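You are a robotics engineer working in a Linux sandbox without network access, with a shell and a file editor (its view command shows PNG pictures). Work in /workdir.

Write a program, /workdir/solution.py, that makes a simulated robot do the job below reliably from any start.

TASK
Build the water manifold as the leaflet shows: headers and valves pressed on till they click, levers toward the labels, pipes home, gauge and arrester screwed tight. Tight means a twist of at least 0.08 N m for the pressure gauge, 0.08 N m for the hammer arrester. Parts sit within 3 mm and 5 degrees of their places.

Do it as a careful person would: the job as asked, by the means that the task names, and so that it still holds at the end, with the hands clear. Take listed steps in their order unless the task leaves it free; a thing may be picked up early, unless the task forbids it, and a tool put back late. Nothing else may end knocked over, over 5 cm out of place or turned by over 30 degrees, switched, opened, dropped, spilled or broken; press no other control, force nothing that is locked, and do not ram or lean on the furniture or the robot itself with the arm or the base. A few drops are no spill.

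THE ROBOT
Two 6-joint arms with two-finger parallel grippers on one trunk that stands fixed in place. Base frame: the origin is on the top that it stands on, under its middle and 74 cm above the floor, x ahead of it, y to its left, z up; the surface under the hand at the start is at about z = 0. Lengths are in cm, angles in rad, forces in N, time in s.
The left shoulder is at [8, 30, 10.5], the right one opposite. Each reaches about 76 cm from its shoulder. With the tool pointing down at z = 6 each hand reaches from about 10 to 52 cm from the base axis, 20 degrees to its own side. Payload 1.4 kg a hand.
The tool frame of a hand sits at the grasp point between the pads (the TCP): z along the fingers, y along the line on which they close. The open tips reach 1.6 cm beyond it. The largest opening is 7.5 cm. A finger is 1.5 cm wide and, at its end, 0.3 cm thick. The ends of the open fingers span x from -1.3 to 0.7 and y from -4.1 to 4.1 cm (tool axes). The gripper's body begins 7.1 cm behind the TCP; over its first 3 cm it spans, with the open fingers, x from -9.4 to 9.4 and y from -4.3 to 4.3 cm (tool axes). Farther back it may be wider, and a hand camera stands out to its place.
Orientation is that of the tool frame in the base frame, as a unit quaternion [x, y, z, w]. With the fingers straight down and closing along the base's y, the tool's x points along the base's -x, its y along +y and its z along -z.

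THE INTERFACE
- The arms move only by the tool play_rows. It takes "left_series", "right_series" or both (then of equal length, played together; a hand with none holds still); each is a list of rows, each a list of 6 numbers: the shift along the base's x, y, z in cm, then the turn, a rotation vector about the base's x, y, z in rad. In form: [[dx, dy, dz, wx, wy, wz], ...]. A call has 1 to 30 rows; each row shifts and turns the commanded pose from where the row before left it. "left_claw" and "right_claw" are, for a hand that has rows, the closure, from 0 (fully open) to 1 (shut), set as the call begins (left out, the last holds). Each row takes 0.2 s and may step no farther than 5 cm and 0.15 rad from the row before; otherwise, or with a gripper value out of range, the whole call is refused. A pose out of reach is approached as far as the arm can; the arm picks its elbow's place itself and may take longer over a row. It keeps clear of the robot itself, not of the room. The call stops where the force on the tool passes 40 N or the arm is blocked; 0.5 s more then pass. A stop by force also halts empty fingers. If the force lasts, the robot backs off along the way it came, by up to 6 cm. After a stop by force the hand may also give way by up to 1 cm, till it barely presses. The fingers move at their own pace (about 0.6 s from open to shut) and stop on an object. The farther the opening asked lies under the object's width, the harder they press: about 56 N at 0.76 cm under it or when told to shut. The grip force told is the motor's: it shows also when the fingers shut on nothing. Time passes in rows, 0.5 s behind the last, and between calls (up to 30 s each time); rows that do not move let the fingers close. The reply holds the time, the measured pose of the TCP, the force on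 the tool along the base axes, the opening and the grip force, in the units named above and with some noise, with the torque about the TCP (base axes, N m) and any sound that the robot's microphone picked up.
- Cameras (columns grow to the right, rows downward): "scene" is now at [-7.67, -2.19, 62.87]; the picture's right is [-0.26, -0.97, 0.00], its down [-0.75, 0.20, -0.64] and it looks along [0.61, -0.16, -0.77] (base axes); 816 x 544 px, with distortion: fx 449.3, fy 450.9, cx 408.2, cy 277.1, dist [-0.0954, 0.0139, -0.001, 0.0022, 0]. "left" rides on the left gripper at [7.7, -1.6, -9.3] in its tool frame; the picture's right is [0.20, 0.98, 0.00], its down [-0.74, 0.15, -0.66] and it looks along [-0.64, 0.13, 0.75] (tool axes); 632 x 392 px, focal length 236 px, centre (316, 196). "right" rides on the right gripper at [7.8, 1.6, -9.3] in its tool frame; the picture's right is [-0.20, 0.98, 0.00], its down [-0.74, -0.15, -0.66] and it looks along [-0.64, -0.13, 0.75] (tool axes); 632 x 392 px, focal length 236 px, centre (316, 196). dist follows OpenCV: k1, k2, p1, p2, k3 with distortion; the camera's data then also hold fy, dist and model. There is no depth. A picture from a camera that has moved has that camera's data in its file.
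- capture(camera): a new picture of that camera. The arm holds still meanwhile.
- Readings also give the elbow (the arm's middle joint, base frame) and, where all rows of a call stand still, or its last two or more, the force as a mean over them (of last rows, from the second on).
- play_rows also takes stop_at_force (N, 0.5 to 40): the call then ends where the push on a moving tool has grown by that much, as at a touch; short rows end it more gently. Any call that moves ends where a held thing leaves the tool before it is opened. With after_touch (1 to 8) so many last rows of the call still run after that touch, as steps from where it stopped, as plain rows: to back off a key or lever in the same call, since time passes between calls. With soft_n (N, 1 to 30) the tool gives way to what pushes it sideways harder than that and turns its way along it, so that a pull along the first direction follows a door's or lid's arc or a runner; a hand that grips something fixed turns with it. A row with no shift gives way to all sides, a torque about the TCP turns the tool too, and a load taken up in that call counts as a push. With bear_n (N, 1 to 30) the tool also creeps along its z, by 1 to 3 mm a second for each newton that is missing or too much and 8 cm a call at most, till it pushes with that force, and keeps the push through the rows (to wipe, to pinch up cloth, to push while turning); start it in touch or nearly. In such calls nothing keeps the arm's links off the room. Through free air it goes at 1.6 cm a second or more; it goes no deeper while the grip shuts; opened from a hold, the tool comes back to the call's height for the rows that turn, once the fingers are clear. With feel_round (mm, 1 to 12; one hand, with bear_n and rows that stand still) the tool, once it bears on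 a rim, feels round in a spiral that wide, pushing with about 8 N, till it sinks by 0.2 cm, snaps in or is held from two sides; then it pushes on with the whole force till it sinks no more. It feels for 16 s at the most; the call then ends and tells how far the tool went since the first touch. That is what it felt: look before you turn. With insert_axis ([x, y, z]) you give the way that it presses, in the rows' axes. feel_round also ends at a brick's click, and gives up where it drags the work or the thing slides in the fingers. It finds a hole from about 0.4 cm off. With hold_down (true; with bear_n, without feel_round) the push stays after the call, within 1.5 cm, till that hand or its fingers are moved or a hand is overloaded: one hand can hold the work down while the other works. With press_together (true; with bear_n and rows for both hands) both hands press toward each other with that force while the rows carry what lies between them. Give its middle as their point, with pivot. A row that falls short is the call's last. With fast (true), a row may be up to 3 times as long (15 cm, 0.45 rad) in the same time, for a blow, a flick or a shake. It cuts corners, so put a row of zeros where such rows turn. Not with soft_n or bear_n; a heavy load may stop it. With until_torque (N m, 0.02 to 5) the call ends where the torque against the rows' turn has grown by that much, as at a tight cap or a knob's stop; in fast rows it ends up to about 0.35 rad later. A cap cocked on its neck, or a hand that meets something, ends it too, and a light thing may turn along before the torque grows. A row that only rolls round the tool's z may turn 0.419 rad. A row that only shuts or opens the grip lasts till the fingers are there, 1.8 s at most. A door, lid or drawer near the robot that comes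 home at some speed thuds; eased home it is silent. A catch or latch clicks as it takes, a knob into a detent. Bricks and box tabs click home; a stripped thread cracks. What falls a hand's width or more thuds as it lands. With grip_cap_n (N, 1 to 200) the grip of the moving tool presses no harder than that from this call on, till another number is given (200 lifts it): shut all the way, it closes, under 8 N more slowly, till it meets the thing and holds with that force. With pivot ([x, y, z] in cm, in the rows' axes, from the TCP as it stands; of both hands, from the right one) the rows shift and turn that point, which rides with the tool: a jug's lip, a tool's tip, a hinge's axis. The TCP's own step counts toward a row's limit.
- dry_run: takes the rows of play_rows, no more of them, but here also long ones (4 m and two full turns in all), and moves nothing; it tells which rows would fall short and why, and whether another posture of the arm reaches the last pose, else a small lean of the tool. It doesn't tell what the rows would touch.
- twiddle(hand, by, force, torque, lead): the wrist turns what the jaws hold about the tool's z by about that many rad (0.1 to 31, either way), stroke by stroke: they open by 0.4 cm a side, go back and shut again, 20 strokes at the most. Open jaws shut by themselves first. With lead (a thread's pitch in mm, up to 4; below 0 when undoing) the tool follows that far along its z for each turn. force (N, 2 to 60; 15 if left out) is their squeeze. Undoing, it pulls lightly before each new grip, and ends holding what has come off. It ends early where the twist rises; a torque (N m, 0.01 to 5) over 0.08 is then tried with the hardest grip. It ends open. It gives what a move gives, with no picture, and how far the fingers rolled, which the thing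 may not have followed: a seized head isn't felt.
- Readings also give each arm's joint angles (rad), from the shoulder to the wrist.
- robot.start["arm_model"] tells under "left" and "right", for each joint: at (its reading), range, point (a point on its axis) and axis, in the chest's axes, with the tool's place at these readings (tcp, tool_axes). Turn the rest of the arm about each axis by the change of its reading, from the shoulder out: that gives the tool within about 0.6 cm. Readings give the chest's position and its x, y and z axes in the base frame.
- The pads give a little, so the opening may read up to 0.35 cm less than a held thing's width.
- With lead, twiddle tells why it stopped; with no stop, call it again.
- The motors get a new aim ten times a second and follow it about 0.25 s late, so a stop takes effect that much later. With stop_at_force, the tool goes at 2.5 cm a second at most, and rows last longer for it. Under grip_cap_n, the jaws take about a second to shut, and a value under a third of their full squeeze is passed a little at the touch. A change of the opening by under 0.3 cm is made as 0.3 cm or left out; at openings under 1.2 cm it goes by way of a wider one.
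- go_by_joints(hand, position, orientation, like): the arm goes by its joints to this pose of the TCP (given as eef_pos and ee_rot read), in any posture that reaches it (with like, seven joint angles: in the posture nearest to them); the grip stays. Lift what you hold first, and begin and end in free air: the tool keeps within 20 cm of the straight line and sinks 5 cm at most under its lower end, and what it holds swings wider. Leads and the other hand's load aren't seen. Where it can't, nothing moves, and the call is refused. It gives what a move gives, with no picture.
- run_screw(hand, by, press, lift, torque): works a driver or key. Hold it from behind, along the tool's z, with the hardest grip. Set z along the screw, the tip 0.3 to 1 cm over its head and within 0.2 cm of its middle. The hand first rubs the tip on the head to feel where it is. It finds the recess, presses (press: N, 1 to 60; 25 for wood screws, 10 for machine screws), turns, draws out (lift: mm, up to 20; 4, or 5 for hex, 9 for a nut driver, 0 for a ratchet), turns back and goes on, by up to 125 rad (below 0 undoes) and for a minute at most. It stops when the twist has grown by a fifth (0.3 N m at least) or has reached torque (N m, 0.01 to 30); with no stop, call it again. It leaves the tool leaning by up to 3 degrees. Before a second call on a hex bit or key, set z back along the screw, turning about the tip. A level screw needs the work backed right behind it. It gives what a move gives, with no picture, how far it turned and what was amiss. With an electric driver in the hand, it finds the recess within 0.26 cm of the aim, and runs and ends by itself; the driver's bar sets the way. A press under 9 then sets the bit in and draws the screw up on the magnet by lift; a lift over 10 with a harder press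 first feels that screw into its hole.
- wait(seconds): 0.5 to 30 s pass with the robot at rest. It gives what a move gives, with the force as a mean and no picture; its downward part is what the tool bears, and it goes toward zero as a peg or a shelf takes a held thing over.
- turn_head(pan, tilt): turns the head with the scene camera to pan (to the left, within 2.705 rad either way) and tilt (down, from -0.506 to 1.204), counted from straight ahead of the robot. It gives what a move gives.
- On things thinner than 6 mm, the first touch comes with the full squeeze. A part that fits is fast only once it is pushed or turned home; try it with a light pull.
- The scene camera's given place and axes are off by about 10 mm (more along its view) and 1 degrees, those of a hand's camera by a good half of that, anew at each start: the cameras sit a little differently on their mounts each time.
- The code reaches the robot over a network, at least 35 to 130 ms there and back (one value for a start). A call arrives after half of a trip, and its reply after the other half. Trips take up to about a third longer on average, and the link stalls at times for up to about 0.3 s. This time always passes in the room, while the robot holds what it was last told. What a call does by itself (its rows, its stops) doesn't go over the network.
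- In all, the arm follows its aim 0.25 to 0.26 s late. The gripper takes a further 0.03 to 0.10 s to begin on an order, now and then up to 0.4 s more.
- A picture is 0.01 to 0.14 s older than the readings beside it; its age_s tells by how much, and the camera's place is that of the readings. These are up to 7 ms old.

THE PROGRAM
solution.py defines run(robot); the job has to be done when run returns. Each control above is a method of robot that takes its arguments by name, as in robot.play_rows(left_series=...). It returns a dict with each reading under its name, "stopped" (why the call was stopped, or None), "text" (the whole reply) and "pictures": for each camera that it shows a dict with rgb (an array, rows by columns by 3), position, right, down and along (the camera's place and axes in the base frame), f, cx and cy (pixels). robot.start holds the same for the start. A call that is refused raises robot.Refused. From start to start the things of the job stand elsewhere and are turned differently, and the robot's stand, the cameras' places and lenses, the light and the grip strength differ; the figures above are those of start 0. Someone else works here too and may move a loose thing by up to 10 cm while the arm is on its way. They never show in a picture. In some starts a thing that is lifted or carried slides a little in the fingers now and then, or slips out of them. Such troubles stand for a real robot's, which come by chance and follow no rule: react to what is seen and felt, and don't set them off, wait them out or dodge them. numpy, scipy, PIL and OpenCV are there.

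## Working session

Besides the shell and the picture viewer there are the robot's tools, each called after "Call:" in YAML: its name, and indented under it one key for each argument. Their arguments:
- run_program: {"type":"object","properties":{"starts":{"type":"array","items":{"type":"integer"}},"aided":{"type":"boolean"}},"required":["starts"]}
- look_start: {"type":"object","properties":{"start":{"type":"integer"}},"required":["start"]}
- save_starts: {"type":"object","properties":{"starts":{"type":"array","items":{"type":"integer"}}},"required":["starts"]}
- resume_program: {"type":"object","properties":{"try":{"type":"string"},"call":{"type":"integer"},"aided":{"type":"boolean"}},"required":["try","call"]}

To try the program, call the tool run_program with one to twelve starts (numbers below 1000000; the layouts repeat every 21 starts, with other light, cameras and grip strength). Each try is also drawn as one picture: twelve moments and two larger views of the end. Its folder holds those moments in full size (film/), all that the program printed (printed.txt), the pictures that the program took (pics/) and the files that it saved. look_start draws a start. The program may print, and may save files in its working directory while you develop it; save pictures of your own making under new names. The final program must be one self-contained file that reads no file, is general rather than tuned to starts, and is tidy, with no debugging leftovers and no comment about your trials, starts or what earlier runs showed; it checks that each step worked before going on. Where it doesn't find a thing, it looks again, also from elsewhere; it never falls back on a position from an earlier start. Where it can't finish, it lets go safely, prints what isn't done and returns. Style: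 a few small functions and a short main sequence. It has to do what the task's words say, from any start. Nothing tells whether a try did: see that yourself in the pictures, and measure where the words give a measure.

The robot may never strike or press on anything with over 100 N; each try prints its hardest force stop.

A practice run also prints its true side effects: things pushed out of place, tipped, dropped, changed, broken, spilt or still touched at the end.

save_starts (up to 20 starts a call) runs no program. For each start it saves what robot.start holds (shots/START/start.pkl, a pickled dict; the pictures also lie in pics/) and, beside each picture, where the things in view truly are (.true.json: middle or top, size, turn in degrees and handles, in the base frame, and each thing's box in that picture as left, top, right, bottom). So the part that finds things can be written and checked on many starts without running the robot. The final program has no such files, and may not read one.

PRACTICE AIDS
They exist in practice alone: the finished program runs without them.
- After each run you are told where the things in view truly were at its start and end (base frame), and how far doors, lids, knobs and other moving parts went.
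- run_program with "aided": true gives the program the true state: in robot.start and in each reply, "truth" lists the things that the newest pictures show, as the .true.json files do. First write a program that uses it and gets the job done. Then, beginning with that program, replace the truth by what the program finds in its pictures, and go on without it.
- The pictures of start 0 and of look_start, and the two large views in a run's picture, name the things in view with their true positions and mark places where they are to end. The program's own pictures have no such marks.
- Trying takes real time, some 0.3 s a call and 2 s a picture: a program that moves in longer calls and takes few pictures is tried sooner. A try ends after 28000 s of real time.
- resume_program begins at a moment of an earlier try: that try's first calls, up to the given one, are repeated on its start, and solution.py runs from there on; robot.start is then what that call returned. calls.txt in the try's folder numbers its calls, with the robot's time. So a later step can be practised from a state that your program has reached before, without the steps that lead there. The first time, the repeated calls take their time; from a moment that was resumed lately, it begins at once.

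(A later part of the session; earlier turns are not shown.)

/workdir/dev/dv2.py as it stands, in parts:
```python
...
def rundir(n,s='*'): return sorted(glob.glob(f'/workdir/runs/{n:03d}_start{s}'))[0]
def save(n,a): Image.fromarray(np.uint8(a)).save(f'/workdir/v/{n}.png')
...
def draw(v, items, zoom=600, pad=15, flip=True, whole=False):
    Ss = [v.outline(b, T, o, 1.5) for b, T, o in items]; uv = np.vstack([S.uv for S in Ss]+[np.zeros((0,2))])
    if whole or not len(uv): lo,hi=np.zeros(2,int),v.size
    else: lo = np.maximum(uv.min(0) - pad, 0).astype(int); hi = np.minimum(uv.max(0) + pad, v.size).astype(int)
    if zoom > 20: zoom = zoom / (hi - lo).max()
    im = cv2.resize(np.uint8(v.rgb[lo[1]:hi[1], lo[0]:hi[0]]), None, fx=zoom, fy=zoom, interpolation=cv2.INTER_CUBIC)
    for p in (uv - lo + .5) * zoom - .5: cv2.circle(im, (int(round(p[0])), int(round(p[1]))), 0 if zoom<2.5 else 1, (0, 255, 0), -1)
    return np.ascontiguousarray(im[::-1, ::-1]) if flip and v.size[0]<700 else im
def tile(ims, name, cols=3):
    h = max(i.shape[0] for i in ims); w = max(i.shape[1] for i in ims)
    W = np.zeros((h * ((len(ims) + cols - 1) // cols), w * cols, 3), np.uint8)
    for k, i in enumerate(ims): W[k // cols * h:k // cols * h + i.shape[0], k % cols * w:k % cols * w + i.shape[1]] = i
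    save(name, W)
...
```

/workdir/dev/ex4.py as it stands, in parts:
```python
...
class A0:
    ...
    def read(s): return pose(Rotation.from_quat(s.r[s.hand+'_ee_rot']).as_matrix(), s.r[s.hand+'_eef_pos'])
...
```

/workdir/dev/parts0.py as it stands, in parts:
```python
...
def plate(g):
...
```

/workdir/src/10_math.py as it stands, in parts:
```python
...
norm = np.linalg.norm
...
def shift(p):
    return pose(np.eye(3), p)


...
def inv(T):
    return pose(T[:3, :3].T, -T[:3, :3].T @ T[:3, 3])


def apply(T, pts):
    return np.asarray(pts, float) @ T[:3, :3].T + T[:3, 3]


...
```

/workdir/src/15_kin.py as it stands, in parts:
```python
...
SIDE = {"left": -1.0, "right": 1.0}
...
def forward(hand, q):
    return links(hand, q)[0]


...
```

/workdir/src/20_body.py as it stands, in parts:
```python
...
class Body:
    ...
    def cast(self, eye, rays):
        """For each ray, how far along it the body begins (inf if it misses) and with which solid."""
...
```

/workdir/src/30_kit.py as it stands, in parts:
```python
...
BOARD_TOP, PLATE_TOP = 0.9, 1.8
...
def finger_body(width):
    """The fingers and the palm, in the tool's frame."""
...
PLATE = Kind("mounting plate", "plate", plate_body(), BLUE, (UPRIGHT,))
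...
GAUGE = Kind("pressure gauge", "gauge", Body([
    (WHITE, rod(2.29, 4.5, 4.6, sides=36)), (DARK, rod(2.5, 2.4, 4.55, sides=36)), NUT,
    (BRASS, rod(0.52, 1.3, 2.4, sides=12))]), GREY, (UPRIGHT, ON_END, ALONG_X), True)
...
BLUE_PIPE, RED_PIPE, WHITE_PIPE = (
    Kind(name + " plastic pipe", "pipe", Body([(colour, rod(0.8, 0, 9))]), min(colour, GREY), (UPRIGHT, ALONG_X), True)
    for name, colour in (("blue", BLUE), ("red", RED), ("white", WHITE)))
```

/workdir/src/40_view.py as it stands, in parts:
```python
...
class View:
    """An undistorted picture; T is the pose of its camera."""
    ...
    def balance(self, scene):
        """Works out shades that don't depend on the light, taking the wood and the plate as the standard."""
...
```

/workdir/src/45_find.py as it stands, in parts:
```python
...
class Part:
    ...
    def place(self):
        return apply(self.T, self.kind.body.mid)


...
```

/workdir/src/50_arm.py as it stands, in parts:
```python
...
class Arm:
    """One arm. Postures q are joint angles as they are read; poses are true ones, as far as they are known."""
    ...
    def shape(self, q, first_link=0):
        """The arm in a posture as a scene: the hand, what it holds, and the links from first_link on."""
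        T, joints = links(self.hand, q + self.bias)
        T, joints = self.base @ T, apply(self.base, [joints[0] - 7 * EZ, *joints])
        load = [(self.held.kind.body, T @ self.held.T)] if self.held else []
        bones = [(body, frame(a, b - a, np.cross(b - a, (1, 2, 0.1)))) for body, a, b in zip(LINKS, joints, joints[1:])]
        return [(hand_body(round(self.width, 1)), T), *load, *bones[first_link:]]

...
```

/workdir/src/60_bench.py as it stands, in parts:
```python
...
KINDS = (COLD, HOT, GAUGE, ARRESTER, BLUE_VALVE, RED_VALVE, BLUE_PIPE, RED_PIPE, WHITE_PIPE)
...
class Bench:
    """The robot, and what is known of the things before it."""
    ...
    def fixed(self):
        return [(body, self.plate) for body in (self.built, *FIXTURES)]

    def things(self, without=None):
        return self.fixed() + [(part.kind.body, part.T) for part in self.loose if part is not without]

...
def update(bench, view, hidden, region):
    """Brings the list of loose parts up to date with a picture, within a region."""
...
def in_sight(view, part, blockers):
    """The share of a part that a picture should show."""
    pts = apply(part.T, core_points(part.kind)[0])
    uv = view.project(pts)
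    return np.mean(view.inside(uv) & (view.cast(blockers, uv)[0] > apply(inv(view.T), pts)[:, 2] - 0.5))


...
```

Call:
run_program:
  starts: [0,2,6,13,20]
  aided: true

```text
start 0: the program ran to its end; ended at 179 s after 76 calls; force stops 0; side effects: none; picture: runs/009_start0/film.png
truly, at the start (base frame, cm): blue plastic pipe middle [40.8, -35.0, 5.4], turned -90.0 degrees; blue plastic pipe middle [40.8, -41.0, 5.4], turned -90.0 degrees; blue plastic pipe middle [40.8, -47.0, 5.4], turned -90.0 degrees; white plastic pipe middle [47.8, -35.0, 5.4], turned -90.0 degrees; red plastic pipe middle [47.8, -41.0, 5.4], turned -90.0 degrees; red plastic pipe middle [47.8, -47.0, 5.4], turned -90.0 degrees; cold water header middle [36.1, 13.5, 3.7], turned 0.0 degrees; pressure gauge middle [22.3, 29.5, 3.2], turned -96.0 degrees; blue lever valve middle [21.6, -54.6, 1.7], turned -124.0 degrees; blue lever valve middle [16.9, -18.8, 1.6], turned -99.0 degrees; blue lever valve middle [14.7, -55.0, 1.1], turned 141.0 degrees; blue lever valve middle [31.3, -34.0, 4.3], turned -90.0 degrees; hot water header middle [36.1, 20.5, 3.7], turned 0.0 degrees; hammer arrester middle [40.2, 27.1, 2.2], turned -16.0 degrees; red lever valve middle [40.3, -55.6, 1.7], turned -135.0 degrees; red lever valve middle [34.4, -41.4, 2.0], turned -19.0 degrees
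truly, at the end (base frame, cm): blue plastic pipe middle [40.8, -35.0, 5.4], turned -90.0 degrees; blue plastic pipe middle [40.8, -41.0, 5.4], turned -90.0 degrees; blue plastic pipe middle [40.8, -47.0, 5.4], turned -90.0 degrees; white plastic pipe middle [47.8, -35.0, 5.4], turned -90.0 degrees; red plastic pipe middle [47.8, -41.0, 5.4], turned -90.0 degrees; red plastic pipe middle [47.8, -47.0, 5.4], turned -90.0 degrees; cold water header middle [36.1, 13.5, 3.7], turned 0.0 degrees; pressure gauge middle [22.3, 29.5, 3.2], turned -96.0 degrees; blue lever valve middle [21.6, -54.6, 1.7], turned -124.0 degrees; blue lever valve middle [16.9, -18.8, 1.6], turned -99.0 degrees; blue lever valve middle [14.7, -55.0, 1.1], turned 141.0 degrees; blue lever valve middle [31.3, -34.0, 4.3], turned -90.0 degrees; hot water header middle [36.1, 20.5, 3.7], turned 0.0 degrees; hammer arrester middle [40.2, 27.1, 2.2], turned -16.0 degrees; red lever valve middle [40.3, -55.6, 1.7], turned -135.0 degrees; red lever valve middle [34.4, -41.4, 2.0], turned -19.0 degrees

start 2: the program ran to its end; ended at 174 s after 74 calls; force stops 0; side effects: none; picture: runs/009_start2/film.png
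truly, at the start (base frame, cm): blue plastic pipe middle [40.8, -35.0, 5.4], turned -90.0 degrees; blue plastic pipe middle [40.8, -41.0, 5.4], turned -90.0 degrees; blue plastic pipe middle [40.8, -47.0, 5.4], turned -90.0 degrees; white plastic pipe middle [47.8, -35.0, 5.4], turned -90.0 degrees; red plastic pipe middle [47.8, -41.0, 5.4], turned -90.0 degrees; red plastic pipe middle [47.8, -47.0, 5.4], turned -90.0 degrees; cold water header middle [36.1, 13.5, 3.7], turned 0.0 degrees; pressure gauge middle [27.5, 25.8, 3.2], turned -90.0 degrees; blue lever valve middle [16.9, -21.3, 1.6], turned -166.0 degrees; blue lever valve middle [16.8, -53.6, 1.1], turned -12.0 degrees; blue lever valve middle [30.6, -37.4, 2.0], turned 66.0 degrees; blue lever valve middle [31.3, -34.0, 4.3], turned -90.0 degrees; hot water header middle [46.1, 19.1, 2.5], turned 5.0 degrees; hammer arrester middle [39.0, 32.2, 2.2], turned 81.0 degrees; red lever valve middle [45.6, -52.5, 2.0], turned -104.0 degrees; red lever valve middle [37.7, -55.2, 1.7], turned -135.0 degrees
truly, at the end (base frame, cm): blue plastic pipe middle [40.8, -35.0, 5.4], turned -90.0 degrees; blue plastic pipe middle [40.8, -41.0, 5.4], turned -90.0 degrees; blue plastic pipe middle [40.8, -47.0, 5.4], turned -90.0 degrees; white plastic pipe middle [47.8, -35.0, 5.4], turned -90.0 degrees; red plastic pipe middle [47.8, -41.0, 5.4], turned -90.0 degrees; red plastic pipe middle [47.8, -47.0, 5.4], turned -90.0 degrees; cold water header middle [32.0, 11.0, 3.7], turned 0.0 degrees; pressure gauge middle [27.5, 25.8, 3.2], turned -90.0 degrees; blue lever valve middle [16.9, -21.3, 1.6], turned -166.0 degrees; blue lever valve middle [16.8, -53.6, 1.1], turned -12.0 degrees; blue lever valve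 middle [30.6, -37.4, 2.0], turned 66.0 degrees; blue lever valve middle [31.3, -34.0, 4.3], turned -90.0 degrees; hot water header middle [46.1, 19.1, 2.5], turned 5.0 degrees; hammer arrester middle [39.0, 32.2, 2.2], turned 81.0 degrees; red lever valve middle [45.6, -52.5, 2.0], turned -104.0 degrees; red lever valve middle [37.7, -55.2, 1.7], turned -135.0 degrees

start 6: the program ran to its end; ended at 201 s after 77 calls; force stops 0; side effects: none; picture: runs/009_start6/film.png
truly, at the start (base frame, cm): blue plastic pipe middle [40.8, -35.0, 5.4], turned -90.0 degrees; blue plastic pipe middle [40.8, -41.0, 5.4], turned -90.0 degrees; blue plastic pipe middle [40.8, -47.0, 5.4], turned -90.0 degrees; white plastic pipe middle [47.8, -35.0, 5.4], turned -90.0 degrees; red plastic pipe middle [47.8, -41.0, 5.4], turned -90.0 degrees; red plastic pipe middle [47.8, -47.0, 5.4], turned -90.0 degrees; cold water header middle [36.1, 13.5, 3.7], turned 0.0 degrees; pressure gauge middle [27.2, 29.1, 3.2], turned -175.0 degrees; blue lever valve middle [18.4, -24.9, 1.7], turned -175.0 degrees; blue lever valve middle [16.4, -16.9, 1.1], turned 8.0 degrees; blue lever valve middle [25.8, -55.9, 1.1], turned 71.0 degrees; blue lever valve middle [36.2, -32.8, 2.0], turned 165.0 degrees; hot water header middle [36.1, 20.5, 3.7], turned 0.0 degrees; hammer arrester middle [52.1, 26.9, 2.1], turned -88.0 degrees; red lever valve middle [33.9, -40.6, 2.0], turned 137.0 degrees; red lever valve middle [52.0, -34.9, 2.1], turned -172.0 degrees
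truly, at the end (base frame, cm): blue plastic pipe middle [40.8, -35.0, 5.4], turned -90.0 degrees; blue plastic pipe middle [40.8, -41.0, 5.4], turned -90.0 degrees; blue plastic pipe middle [40.8, -47.0, 5.4], turned -90.0 degrees; white plastic pipe middle [47.8, -35.0, 5.4], turned -90.0 degrees; red plastic pipe middle [47.8, -41.0, 5.4], turned -90.0 degrees; red plastic pipe middle [47.8, -47.0, 5.4], turned -90.0 degrees; cold water header middle [36.1, 13.5, 3.7], turned 0.0 degrees; pressure gauge middle [27.2, 29.1, 3.2], turned -175.0 degrees; blue lever valve middle [18.4, -24.9, 1.7], turned -175.0 degrees; blue lever valve middle [16.4, -16.9, 1.1], turned 8.0 degrees; blue lever valve middle [25.8, -55.9, 1.1], turned 71.0 degrees; blue lever valve middle [36.2, -32.8, 2.0], turned 165.0 degrees; hot water header middle [36.1, 20.5, 3.7], turned 0.0 degrees; hammer arrester middle [52.1, 26.9, 2.1], turned -88.0 degrees; red lever valve middle [33.9, -40.6, 2.0], turned 137.0 degrees; red lever valve middle [52.0, -34.9, 2.1], turned -172.0 degrees

start 13: the program ran to its end; ended at 181 s after 78 calls; force stops 0; side effects: none; picture: runs/009_start13/film.png
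truly, at the start (base frame, cm): blue plastic pipe middle [40.8, -35.0, 5.4], turned -90.0 degrees; blue plastic pipe middle [40.8, -41.0, 5.4], turned -90.0 degrees; blue plastic pipe middle [40.8, -47.0, 5.4], turned -90.0 degrees; white plastic pipe middle [47.8, -35.0, 5.4], turned -90.0 degrees; red plastic pipe middle [47.8, -41.0, 5.4], turned -90.0 degrees; red plastic pipe middle [47.8, -47.0, 5.4], turned -90.0 degrees; cold water header middle [39.5, 33.3, 3.7], turned 7.0 degrees; pressure gauge middle [19.7, 1.8, 3.2], turned -135.0 degrees; blue lever valve middle [22.9, -28.7, 2.0], turned -38.0 degrees; blue lever valve middle [18.9, -56.4, 1.1], turned -120.0 degrees; blue lever valve middle [14.4, -32.9, 1.1], turned -160.0 degrees; blue lever valve middle [34.2, -34.0, 2.0], turned -176.0 degrees; hot water header middle [32.0, 22.9, 2.5], turned -18.0 degrees; hammer arrester middle [49.6, 22.7, 2.2], turned 154.0 degrees; red lever valve middle [37.8, -55.2, 1.7], turned -29.0 degrees; red lever valve middle [34.8, -50.4, 2.0], turned -61.0 degrees
truly, at the end (base frame, cm): blue plastic pipe middle [40.8, -35.0, 5.4], turned -90.0 degrees; blue plastic pipe middle [40.8, -41.0, 5.4], turned -90.0 degrees; blue plastic pipe middle [40.8, -47.0, 5.4], turned -90.0 degrees; white plastic pipe middle [47.8, -35.0, 5.4], turned -90.0 degrees; red plastic pipe middle [47.8, -41.0, 5.4], turned -90.0 degrees; red plastic pipe middle [47.8, -47.0, 5.4], turned -90.0 degrees; cold water header middle [39.5, 33.3, 3.7], turned 7.0 degrees; pressure gauge middle [19.7, 1.8, 3.2], turned -135.0 degrees; blue lever valve middle [22.9, -28.7, 2.0], turned -38.0 degrees; blue lever valve middle [18.9, -56.4, 1.1], turned -120.0 degrees; blue lever valve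 middle [14.4, -32.9, 1.1], turned -160.0 degrees; blue lever valve middle [34.2, -34.0, 2.0], turned -176.0 degrees; hot water header middle [32.0, 22.9, 2.5], turned -18.0 degrees; hammer arrester middle [49.6, 22.7, 2.2], turned 154.0 degrees; red lever valve middle [37.8, -55.2, 1.7], turned -29.0 degrees; red lever valve middle [34.8, -50.4, 2.0], turned -61.0 degrees

start 20: the program ran to its end; ended at 191 s after 77 calls; force stops 0; side effects: none; picture: runs/009_start20/film.png
truly, at the start (base frame, cm): blue plastic pipe middle [40.8, -35.0, 5.4], turned -90.0 degrees; blue plastic pipe middle [40.8, -41.0, 5.4], turned -90.0 degrees; blue plastic pipe middle [40.8, -47.0, 5.4], turned -90.0 degrees; white plastic pipe middle [47.8, -35.0, 5.4], turned -90.0 degrees; red plastic pipe middle [47.8, -41.0, 5.4], turned -90.0 degrees; red plastic pipe middle [47.8, -47.0, 5.4], turned -90.0 degrees; cold water header middle [36.1, 13.5, 3.7], turned 0.0 degrees; pressure gauge middle [11.0, 2.7, 2.3], turned -34.0 degrees; blue lever valve middle [20.4, -21.0, 2.0], turned -171.0 degrees; blue lever valve middle [25.5, -45.2, 2.0], turned -137.0 degrees; blue lever valve middle [28.0, -54.4, 1.9], turned -150.0 degrees; blue lever valve middle [31.3, -34.0, 4.3], turned -90.0 degrees; hot water header middle [47.6, 33.6, 2.1], turned -125.0 degrees; hammer arrester middle [52.6, 26.1, 2.1], turned -129.0 degrees; red lever valve middle [37.9, -54.8, 1.8], turned -123.0 degrees; red lever valve middle [34.7, -47.9, 2.0], turned 165.0 degrees
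truly, at the end (base frame, cm): blue plastic pipe middle [40.8, -35.0, 5.4], turned -90.0 degrees; blue plastic pipe middle [40.8, -41.0, 5.4], turned -90.0 degrees; blue plastic pipe middle [40.8, -47.0, 5.4], turned -90.0 degrees; white plastic pipe middle [47.8, -35.0, 5.4], turned -90.0 degrees; red plastic pipe middle [47.8, -41.0, 5.4], turned -90.0 degrees; red plastic pipe middle [47.8, -47.0, 5.4], turned -90.0 degrees; cold water header middle [36.1, 13.5, 3.7], turned 0.0 degrees; pressure gauge middle [11.0, 2.7, 2.3], turned -34.0 degrees; blue lever valve middle [20.4, -21.0, 2.0], turned -171.0 degrees; blue lever valve middle [25.5, -45.2, 2.0], turned -137.0 degrees; blue lever valve middle [28.0, -54.4, 1.9], turned -150.0 degrees; blue lever valve middle [31.3, -34.0, 4.3], turned -90.0 degrees; hot water header middle [47.6, 33.6, 2.1], turned -125.0 degrees; hammer arrester middle [52.6, 26.1, 2.1], turned -129.0 degrees; red lever valve middle [37.9, -54.8, 1.8], turned -123.0 degrees; red lever valve middle [34.7, -47.9, 2.0], turned 165.0 degrees
```

```bash
cd /workdir; grep -v update runs/009_start0/log.txt | cut -c1-150 | awk 'NR<=27 || /settle/ || /total/'; for s in 2 6 13 20; do grep -E "mount|calib .* 7 |total" runs/009_start$s/log.txt | cut -c14-170; done
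```

```text
   1.6 c3 p1 plate [ 36.46 -10.51   1.8 ] [-0.    0.   -1.43]
   1.6 c4 p2    track 17 m 0.93 n 368 [-0.07 -0.50 -0.30|-0.5 0.0 0.0] cpu 0.15
   1.6 c5 p3 mount left 0.78 [0.94 0.01 -0.05|-0.2 0.0 0.1]
   1.6 c6 p4 mount right 0.82 [-0.05 0.10 -0.19|-0.1 -0.0 0.1]
   7.6 c7 p4  travel left [26.28 42.35 14.05] miss [0.01 -0.08 -0.19|-0.4 0.2 0.1] cpu 0.04
  12.2 c8 p4  travel right [  3.48 -62.84  12.77] miss [0.08 -0.11 0.13|-0.6 0.0 0.6] cpu 0.06
  12.2 c9 p5    track 17 m 0.91 n 368 [-0.08 -0.50 -0.29|-0.4 0.1 0.0] cpu 0.11
  19.3 c10 p5  travel left [32.82  5.72 16.61] miss [-0.02 0.21 -0.05|0.2 0.1 0.1] cpu 0.08
  19.3 c11 p6    track 17 m 0.95 n 370 [-0.58 -0.39 0.28|-0.8 -2.9 -2.9] cpu 0.28
  19.3 c11 p6 calib left 1 [-1.04  0.53 -0.34  1.78 -0.61  2.06] [0.65 -0.44 0.12|0.0 0.0 -0.0] [-0.01 -0.00 -0.01|-0.0 0.0 -0.0] cpu 0.04
  26.5 c12 p6  travel left [22.19 -0.06 11.21] miss [-0.12 0.12 -0.43|0.1 0.5 0.3] cpu 0.10
  26.5 c13 p7    track 17 m 0.91 n 423 [0.68 -0.39 0.42|2.0 0.4 0.8] cpu 0.33
  26.5 c13 p7 calib left 2 [-0.18  0.69  0.18  0.47 -1.03  3.44] [0.73 0.73 -0.03|0.1 -0.1 -0.5] [-0.06 -0.02 -0.02|-0.2 -0.0 0.0] cpu 0.10
  37.0 c15 p7  travel left [26.02  7.25 13.04] miss [0.05 0.24 -0.20|1.3 -0.4 -0.1] cpu 0.27
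  37.0 c16 p8    track 17 m 0.88 n 296 [0.41 0.11 0.14|-0.1 -0.5 0.6] cpu 0.20
  37.0 c16 p8 calib left 3 [-0.24  0.57  0.66 -0.   -1.38  3.25] [0.73 0.70 0.09|0.1 -0.1 -0.4] [-0.04 -0.00 -0.05|-0.3 0.2 -0.0] cpu 0.11
  42.3 c17 p8  travel left [23.37 -8.65 13.31] miss [-0.08 0.13 0.22|-0.4 0.2 0.2] cpu 0.08
  42.3 c18 p9    track 17 m 0.84 n 365 [0.18 0.05 0.07|-0.0 0.5 -0.2] cpu 0.19
  42.3 c18 p9 calib left 4 [-0.14  0.76  0.53  0.02 -1.31  3.5 ] [0.71 0.76 0.04|0.2 -0.2 -0.5] [-0.04 -0.01 -0.06|-0.3 0.2 0.0] cpu 0.13
  50.4 c20 p9  travel left [33.89  9.51 14.19] miss [-0.06 0.07 -0.37|0.4 0.1 -0.3] cpu 0.10
  50.4 c21 p10    track 17 m 0.98 n 259 [0.11 0.11 -0.07|-0.2 -0.6 0.3] cpu 0.15
  50.4 c21 p10 calib left 5 [-0.06  0.73  0.62  0.04 -1.42  3.64] [0.81 0.80 0.09|0.2 -0.3 -0.5] [-0.03 -0.01 -0.05|-0.4 0.2 0.0] cpu 0.18
  56.7 c22 p10  travel left [22.78  0.61 12.74] miss [-0.24 0.14 0.01|-0.0 0.5 0.3] cpu 0.10
  56.7 c23 p11    track 17 m 0.84 n 331 [-0.09 0.01 -0.16|0.1 0.5 -0.2] cpu 0.18
  56.7 c23 p11 calib left 6 [ 0.    0.7   0.57  0.22 -1.4   3.78] [0.87 0.80 0.02|0.2 -0.4 -0.6] [-0.04 -0.01 -0.04|-0.4 0.1 -0.0] cpu 0.17
  60.8 c24 p11  travel left [29.55  3.09 16.06] miss [0.10 0.06 -0.36|0.4 -0.4 -0.1] cpu 0.05
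  60.8 c25 p12    track 17 m 0.90 n 281 [0.13 -0.01 -0.06|-0.2 0.1 0.2] cpu 0.16
  77.3 c36 p17  settle left miss [-0.13 -0.01 -0.18|-0.2 0.6 0.0] F [-1.0, 0.2, 0.1]
  80.9 c37 p17  settle left miss [-0.11 -0.01 -0.24|-0.0 0.4 -0.0] F [-0.4, -0.7, -0.6]
  84.4 c38 p17  settle left miss [0.00 0.01 -0.04|0.0 0.3 0.1] F [-0.6, -0.6, -0.3]
 167.8 c73 p32  settle right miss [-0.17 -0.03 -0.45|0.4 0.6 0.0] F [-0.2, 0.5, -1.3]
 171.4 c74 p32  settle right miss [0.02 -0.16 0.10|-0.2 -0.2 -0.0] F [-0.5, -0.5, -0.6]
 175.0 c75 p32  settle right miss [0.10 -0.11 0.45|-0.6 -0.6 -0.1] F [-1.4, 0.2, -1.3]
 179.0 c76 p32 cpu total 15.68
mount left 0.77 [-0.55 0.39 0.19|0.3 0.0 -0.2]
mount right 0.81 [-0.59 -0.24 0.55|-0.0 0.0 -0.0]
2 calib left 7 [-0.29  0.48  0.17  1.65 -1.3  -3.03] [1.80 0.47 -0.11|0.2 -0.3 -0.7] [-0.02 -0.01 -0.05|0.3 -0.2 0.1] cpu 0.21
4 calib right 7 [-1.66 -0.11  0.15 -0.46 -1.89  1.36] [0.57 -0.08 -0.05|-0.1 -0.1 -0.0] [-0.06 -0.01 -0.03|0.0 0.1 0.0] cpu 0.17
1 cpu total 15.56
mount left 0.79 [-1.05 0.38 0.59|0.2 0.0 -0.1]
mount right 0.65 [-0.26 -0.26 -0.37|0.1 0.1 -0.1]
2 calib left 7 [0.64 0.59 0.39 0.09 1.42 1.48] [1.03 -1.36 -0.15|0.3 -0.5 -0.2] [-0.00 -0.00 -0.04|-0.0 -0.3 -0.0] cpu 0.20
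4 calib right 7 [-1.54 -0.03  0.56  3.57 -0.15 -0.52] [1.45 -1.75 -0.28|-0.2 -0.0 0.5] [-0.02 0.01 -0.02|-0.0 0.1 -0.1] cpu 0.22
3 cpu total 15.14
mount left 0.76 [-0.03 0.17 0.49|0.2 -0.0 -0.1]
mount right 0.87 [0.02 0.07 0.87|0.2 0.0 -0.1]
2 calib left 7 [-0.63  0.41 -0.38 -0.95 -1.26 -0.6 ] [-1.03 -0.20 -0.22|0.2 -0.2 0.5] [-0.05 0.03 -0.06|0.2 -0.4 -0.1] cpu 0.18
5 calib right 7 [ 0.25  0.04  0.44  0.54  0.21 -2.14] [0.15 -0.22 -0.16|-0.1 -0.5 0.1] [-0.05 -0.00 -0.04|-0.0 -0.2 -0.1] cpu 0.21
4 cpu total 15.07
mount left 0.74 [-0.50 0.48 0.67|0.0 0.1 0.0]
mount right 0.74 [-0.08 0.58 0.75|-0.2 0.0 0.1]
2 calib left 7 [-0.74  0.22 -0.   -0.72  2.1  -2.65] [1.03 0.37 -0.09|0.1 -0.2 -0.4] [0.01 -0.02 -0.05|0.3 -0.4 0.2] cpu 0.19
5 calib right 7 [ 0.55 -0.33  0.16 -2.    1.14 -0.33] [1.53 0.64 0.03|-0.0 -0.2 0.2] [-0.04 -0.02 0.02|-0.2 0.0 0.0] cpu 0.19
2 cpu total 17.17
```

```bash
cd /workdir; cat >> dev/dv2.py <<'EOF'
P0=shift((36.3,-10,PLATE_TOP))
def kind_of(name): return [k for k in KINDS if k.name==name][0]
def load_view(f):
    d=pickle.load(open(f,'rb')); v=View.__new__(View); v.rgb=np.float32(d['rgb']); v.focal=d['focal']; v.centre=d['centre']; v.T=d['T']; v.size=np.array(v.rgb.shape[1::-1])
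    b=Bench.__new__(Bench); b.plate=d['plate']; b.mounted=[Part(kind_of(n),T) for n,T in d['mounted']]; b.loose=[Part(kind_of(n),T) for n,T in d['loose']]; b.arms=[]
    b.built=PLATE.body
    if b.mounted: b.built=joined(b.mounted)
    for h,a in zip(SIDE,d['arms']):
        A=Arm.__new__(Arm); A.hand=h; A.told=forward(h,a['q']); A.width=a['width']; A.base=a['base']; A.bias=a['bias']; A.mount=a['mount']; A.held=a['held'] and Part(kind_of(a['held'][0]),a['held'][1]); b.arms.append(A)
    if d['tag']=='scene': hid=[p for A in b.arms for p in A.shape(A.q)]; A=None
    else: A=b.arms[d['tag']=='right']; hid=[(finger_body(round(A.width,2)),A.pose)]+A.shape(A.q,4)[1:]
    v.balance(b.things()+hid)
    return SimpleNamespace(v=v,b=b,hid=hid,arm=A,d=d,W=b.plate@inv(P0))
def est_truth(p,W):
    """centre, yaw, tilt of a found part in the truth's terms"""
    T=inv(W)@p.T; return apply(T,p.kind.body.mid), np.degrees(np.arccos(T[2,2]))
EOF
cat > dev/s4.py <<'EOF'
exec(open('/workdir/dev/dv2.py').read())
import collections
def one(f,show=False):
    X=load_view(f); v,b=X.v,X.b; s=int(f.split('start')[1].split('/')[0]); scene=X.arm is None
    c=None if scene else apply(X.arm.pose,(-1,0,12)); region=(lambda p:np.ones(len(p),bool)) if scene else (lambda p:norm(p[:,:2]-c[:2],axis=1)<15)
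    b.loose=[]; t0=time.time(); ps=update(b,v,X.hid,region); dt=time.time()-t0; out=[]; used=set(); E=[]
    for t in X.d['truth'] or []:
        if t['name'] not in [k.name for k in KINDS]: continue
        tc=apply(X.W,t['centre']); m=sorted([p for p in ps if p.kind.name==t['name'] and norm(p.place-tc)<2.5],key=lambda p:norm(p.place-tc))
        if not m:
            vis=in_sight(v,Part(BLUE_PIPE if 'pipe' in t['name'] else GAUGE,shift(tc-(0,0,4.5 if 'pipe' in t['name'] else 2))),b.fixed()+X.hid)
            if vis>.9 and (scene or norm((tc-c)[:2])<10): out.append('MISS %s %s'%(t['name'][:9],t['centre'][:2]))
            continue
        used.add(m[0]); e=m[0].place-tc; dtilt=est_truth(m[0],X.W)[1]-t['tilt']
        if 'header' in t['name'] and t['tilt']>45: dtilt=0
        E.append((m[0].kind.family,scene,e,m[0].match))
        if norm(e)>1.1 or abs(dtilt)>10: out.append('off %s %s %.0f m%.2f'%(t['name'][:9],e.round(1),dtilt,m[0].match))
    out+=['FALSE %s %s %.2f'%(p.kind.name[:9],p.place.round(0),p.match) for p in ps if p not in used]
    if show: save('a',draw(v,[(p.kind.body,p.T,[]) for p in ps],2,whole=True))
    return f,dt,out,E
if __name__=='__main__':
    if sys.argv[1]=='show': print(one(sys.argv[2],True)[:3]); sys.exit()
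    fs=[f for f in sorted(glob.glob(f'runs/{int(sys.argv[1]):03d}_*/view*.pkl')) if int(f[-7:-4]) in (2,5,13,14,15,16,17,24,25,26,27,28,29,30,31,32,33)]
    from multiprocessing import Pool
    R=Pool(2).map(one,fs); n=collections.Counter(o.split()[0]+' '+o.split()[2][:3] for r in R for o in r[2]); print(len(R),'views',sum(len(r[3]) for r in R),'found',dict(n),'cpu %.1f'%np.mean([r[1] for r in R]))
    for fam in ('valve','pipe','header','gauge','arrester'):
        for sc in (True,False):
            e=np.array([x[2] for r in R for x in r[3] if x[0]==fam and x[1]==sc]); 
            if len(e): print(fam,'scene' if sc else 'hand',len(e),np.median(e,0).round(2),np.percentile(abs(e),90,axis=0).round(2),'match',np.percentile([x[3] for r in R for x in r[3] if x[0]==fam and x[1]==sc],(10,50)).round(2))
    if len(sys.argv)>2:
        for r in R:
            o=[x for x in r[2] if sys.argv[2]=='all' or ' pla' not in x]
            if o: print(r[0][9:-4],'; '.join(o))
EOF
python3 dev/s4.py 9 x
```

```text
81 views 269 found {'off lev': 8, 'FALSE pla': 93, 'FALSE [': 3, 'FALSE ar': 9, 'off wat': 6, 'MISS lev': 12, 'FALSE lev': 2, 'off pla': 6, 'MISS ar': 2, 'FALSE [58': 1} cpu 0.8
valve scene 40 [ 0.04 -0.13 -0.11] [0.48 0.98 0.75] match [0.41 0.56]
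valve hand 69 [-0.13 -0.12 -0.01] [0.36 0.31 0.28] match [0.58 0.69]
pipe scene 34 [ 0.12 -0.2  -0.11] [1.18 0.7  0.19] match [0.49 0.82]
pipe hand 44 [ 0.02 -0.07 -0.08] [0.25 0.46 0.18] match [0.68 0.93]
header scene 20 [ 0.03  0.04 -0.09] [0.26 0.21 1.04] match [0.53 0.69]
header hand 26 [-0.24  0.24 -0.25] [0.46 0.68 0.56] match [0.62 0.73]
gauge scene 10 [-0.03  0.01 -0.16] [0.1  0.09 0.24] match [0.52 0.61]
gauge hand 5 [-0.44  0.47 -0.36] [0.63 0.52 0.56] match [0.62 0.7 ]
arrester scene 8 [ 0.09  0.13 -0.04] [0.29 0.2  0.18] match [0.42 0.61]
arrester hand 13 [-0.2   0.22 -0.19] [0.36 0.54 0.34] match [0.64 0.81]
start0/view002 off red lever [ 0.5 -1.4 -0.8] 9 m0.39; FALSE pressure  [  4. -35.   2.] 0.46
start0/view005 off blue leve [ 0.2 -1.1 -0.7] 11 m0.46; off red lever [ 0.5 -1.6 -0.7] 11 m0.34
start0/view013 FALSE hammer ar [30. 13.  2.] 0.76; FALSE hammer ar [32. 19.  6.] 0.61
start0/view016 off hot water [-0.6 -0.9 -1.5] 88 m0.73
start0/view029 MISS blue leve [31.3, -34.0]; FALSE red lever [ 31. -34.   4.] 0.45
start0/view031 off blue leve [-0.5 -0.2 -0.5] 13 m0.51
start13/view002 off cold wate [ 0.6  0.5 -1. ] 3 m0.66; MISS hammer ar [49.6, 22.7]; MISS red lever [37.8, -55.2]; MISS red lever [34.8, -50.4]
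start13/view005 MISS hammer ar [49.6, 22.7]; MISS red lever [37.8, -55.2]; MISS red lever [34.8, -50.4]
start13/view016 FALSE hammer ar [32. 33.  2.] 0.57; FALSE hammer ar [27. 25.  6.] 0.39; FALSE hammer ar [37. 22.  2.] 0.34
start13/view017 FALSE hammer ar [30. 32.  2.] 0.51; FALSE hammer ar [42. 33.  6.] 0.42
start2/view002 off hot water [0.  1.1 1.2] 0 m0.50; MISS red lever [45.6, -52.5]; off red lever [ 0.6 -1.  -0.8] 3 m0.54
start2/view005 MISS red lever [45.6, -52.5]; off red lever [ 0.6 -1.  -0.8] 5 m0.52
start2/view014 off cold wate [ 0.7  0.8 -0.1] 1 m0.74
start20/view002 MISS blue leve [28.0, -54.4]; off hot water [1.4 0.1 1.5] 0 m0.57; MISS red lever [37.9, -54.8]; FALSE pressure  [ 30. -54.   2.] 0.45
start20/view005 off blue leve [ 0.5 -0.9 -0.9] 10 m0.42; MISS red lever [37.9, -54.8]
start20/view013 FALSE hammer ar [32. 14.  2.] 0.39
start20/view025 FALSE blue leve [ 34. -34.   2.] 0.47
start20/view027 FALSE pressure  [ 54. -39.   4.] 0.43
start20/view029 off blue leve [-0.3 -0.9 -0.9] 4 m0.58
start6/view002 MISS blue leve [25.8, -55.9]
start6/view005 MISS red lever [52.0, -34.9]
start6/view013 FALSE hammer ar [29. 12.  2.] 0.43
start6/view015 FALSE pressure  [58.  7.  3.] 0.50
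start6/view017 off hot water [-0.3 -0.7 -1.5] 87 m0.53
```

```bash
cd /workdir; cat > dev/s5.py <<'EOF'
__name__='x'; exec(open('/workdir/dev/s4.py').read()); ims=[]
for a in sys.argv[2:]:
    s,n=a.split('/'); one(rundir(int(sys.argv[1]),s)+'/view%03d.pkl'%int(n),True); im=np.array(Image.open('v/a.png'))
    ims.append(cv2.resize(im,(790,490),interpolation=cv2.INTER_AREA) if im.shape[1]<1400 else im[200:690,842:1632])
tile(ims,'a',2)
EOF
sed -i 's/cv2.circle(im, (int(round(p\[0\])), int(round(p\[1\]))), 0 if zoom<2.5 else 1, (0, 255, 0), -1)/cv2.circle(im, (int(round(p[0])), int(round(p[1]))), 0 if zoom<1.9 else 1, (0, 255, 0), -1)/' dev/dv2.py; python3 dev/s5.py 9 0/16 6/17 13/5 0/29 && echo ok
```

```text
ok
```

View /workdir/v/a.png

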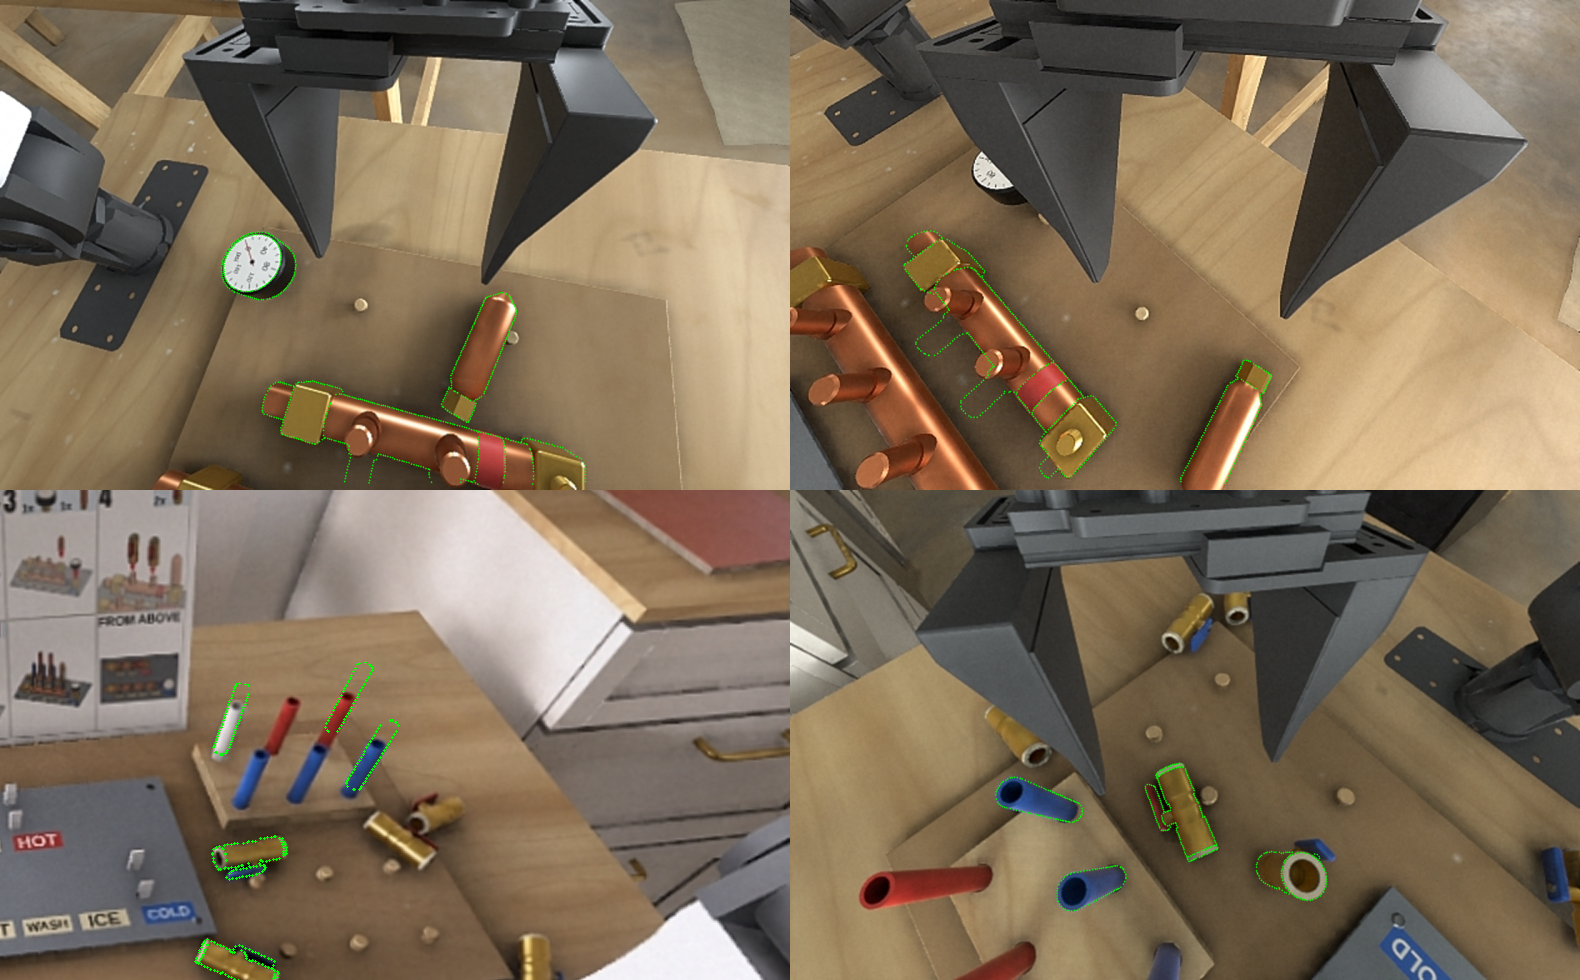

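```bash
cd /workdir; cat >> dev/dv2.py <<'EOF'
PAL=np.uint8([(230,200,0),(220,110,50),(255,0,0),(0,60,255),(110,85,60),(150,150,150),(255,255,255),(0,0,0),(250,240,200),(60,90,60)])
EOF
cat > dev/s6.py <<'EOF'
exec(open('/workdir/dev/dv2.py').read())
ims=[]
for a,box_ in (('13/5',(420,100,700,330)),('20/5',(420,100,700,330)),('6/17',(320,0,632,256))):
    s,n=a.split('/'); X=load_view(rundir(9,s)+'/view%03d.pkl'%int(n)); v=X.v; x0,y0,x1,y1=box_
    col=v.cast(X.b.fixed()+X.hid,np.mgrid[y0:y1,x0:x1][::-1].reshape(2,-1).T)[2].reshape(y1-y0,x1-x0)
    ims+=[cv2.resize(i,(460,378),interpolation=cv2.INTER_NEAREST) for i in (np.uint8(v.rgb[y0:y1,x0:x1]),PAL[v.hue[y0:y1,x0:x1]],PAL[col])]
tile(ims,'a',3)
EOF
python3 dev/s6.py && echo ok
```

```text
ok
```

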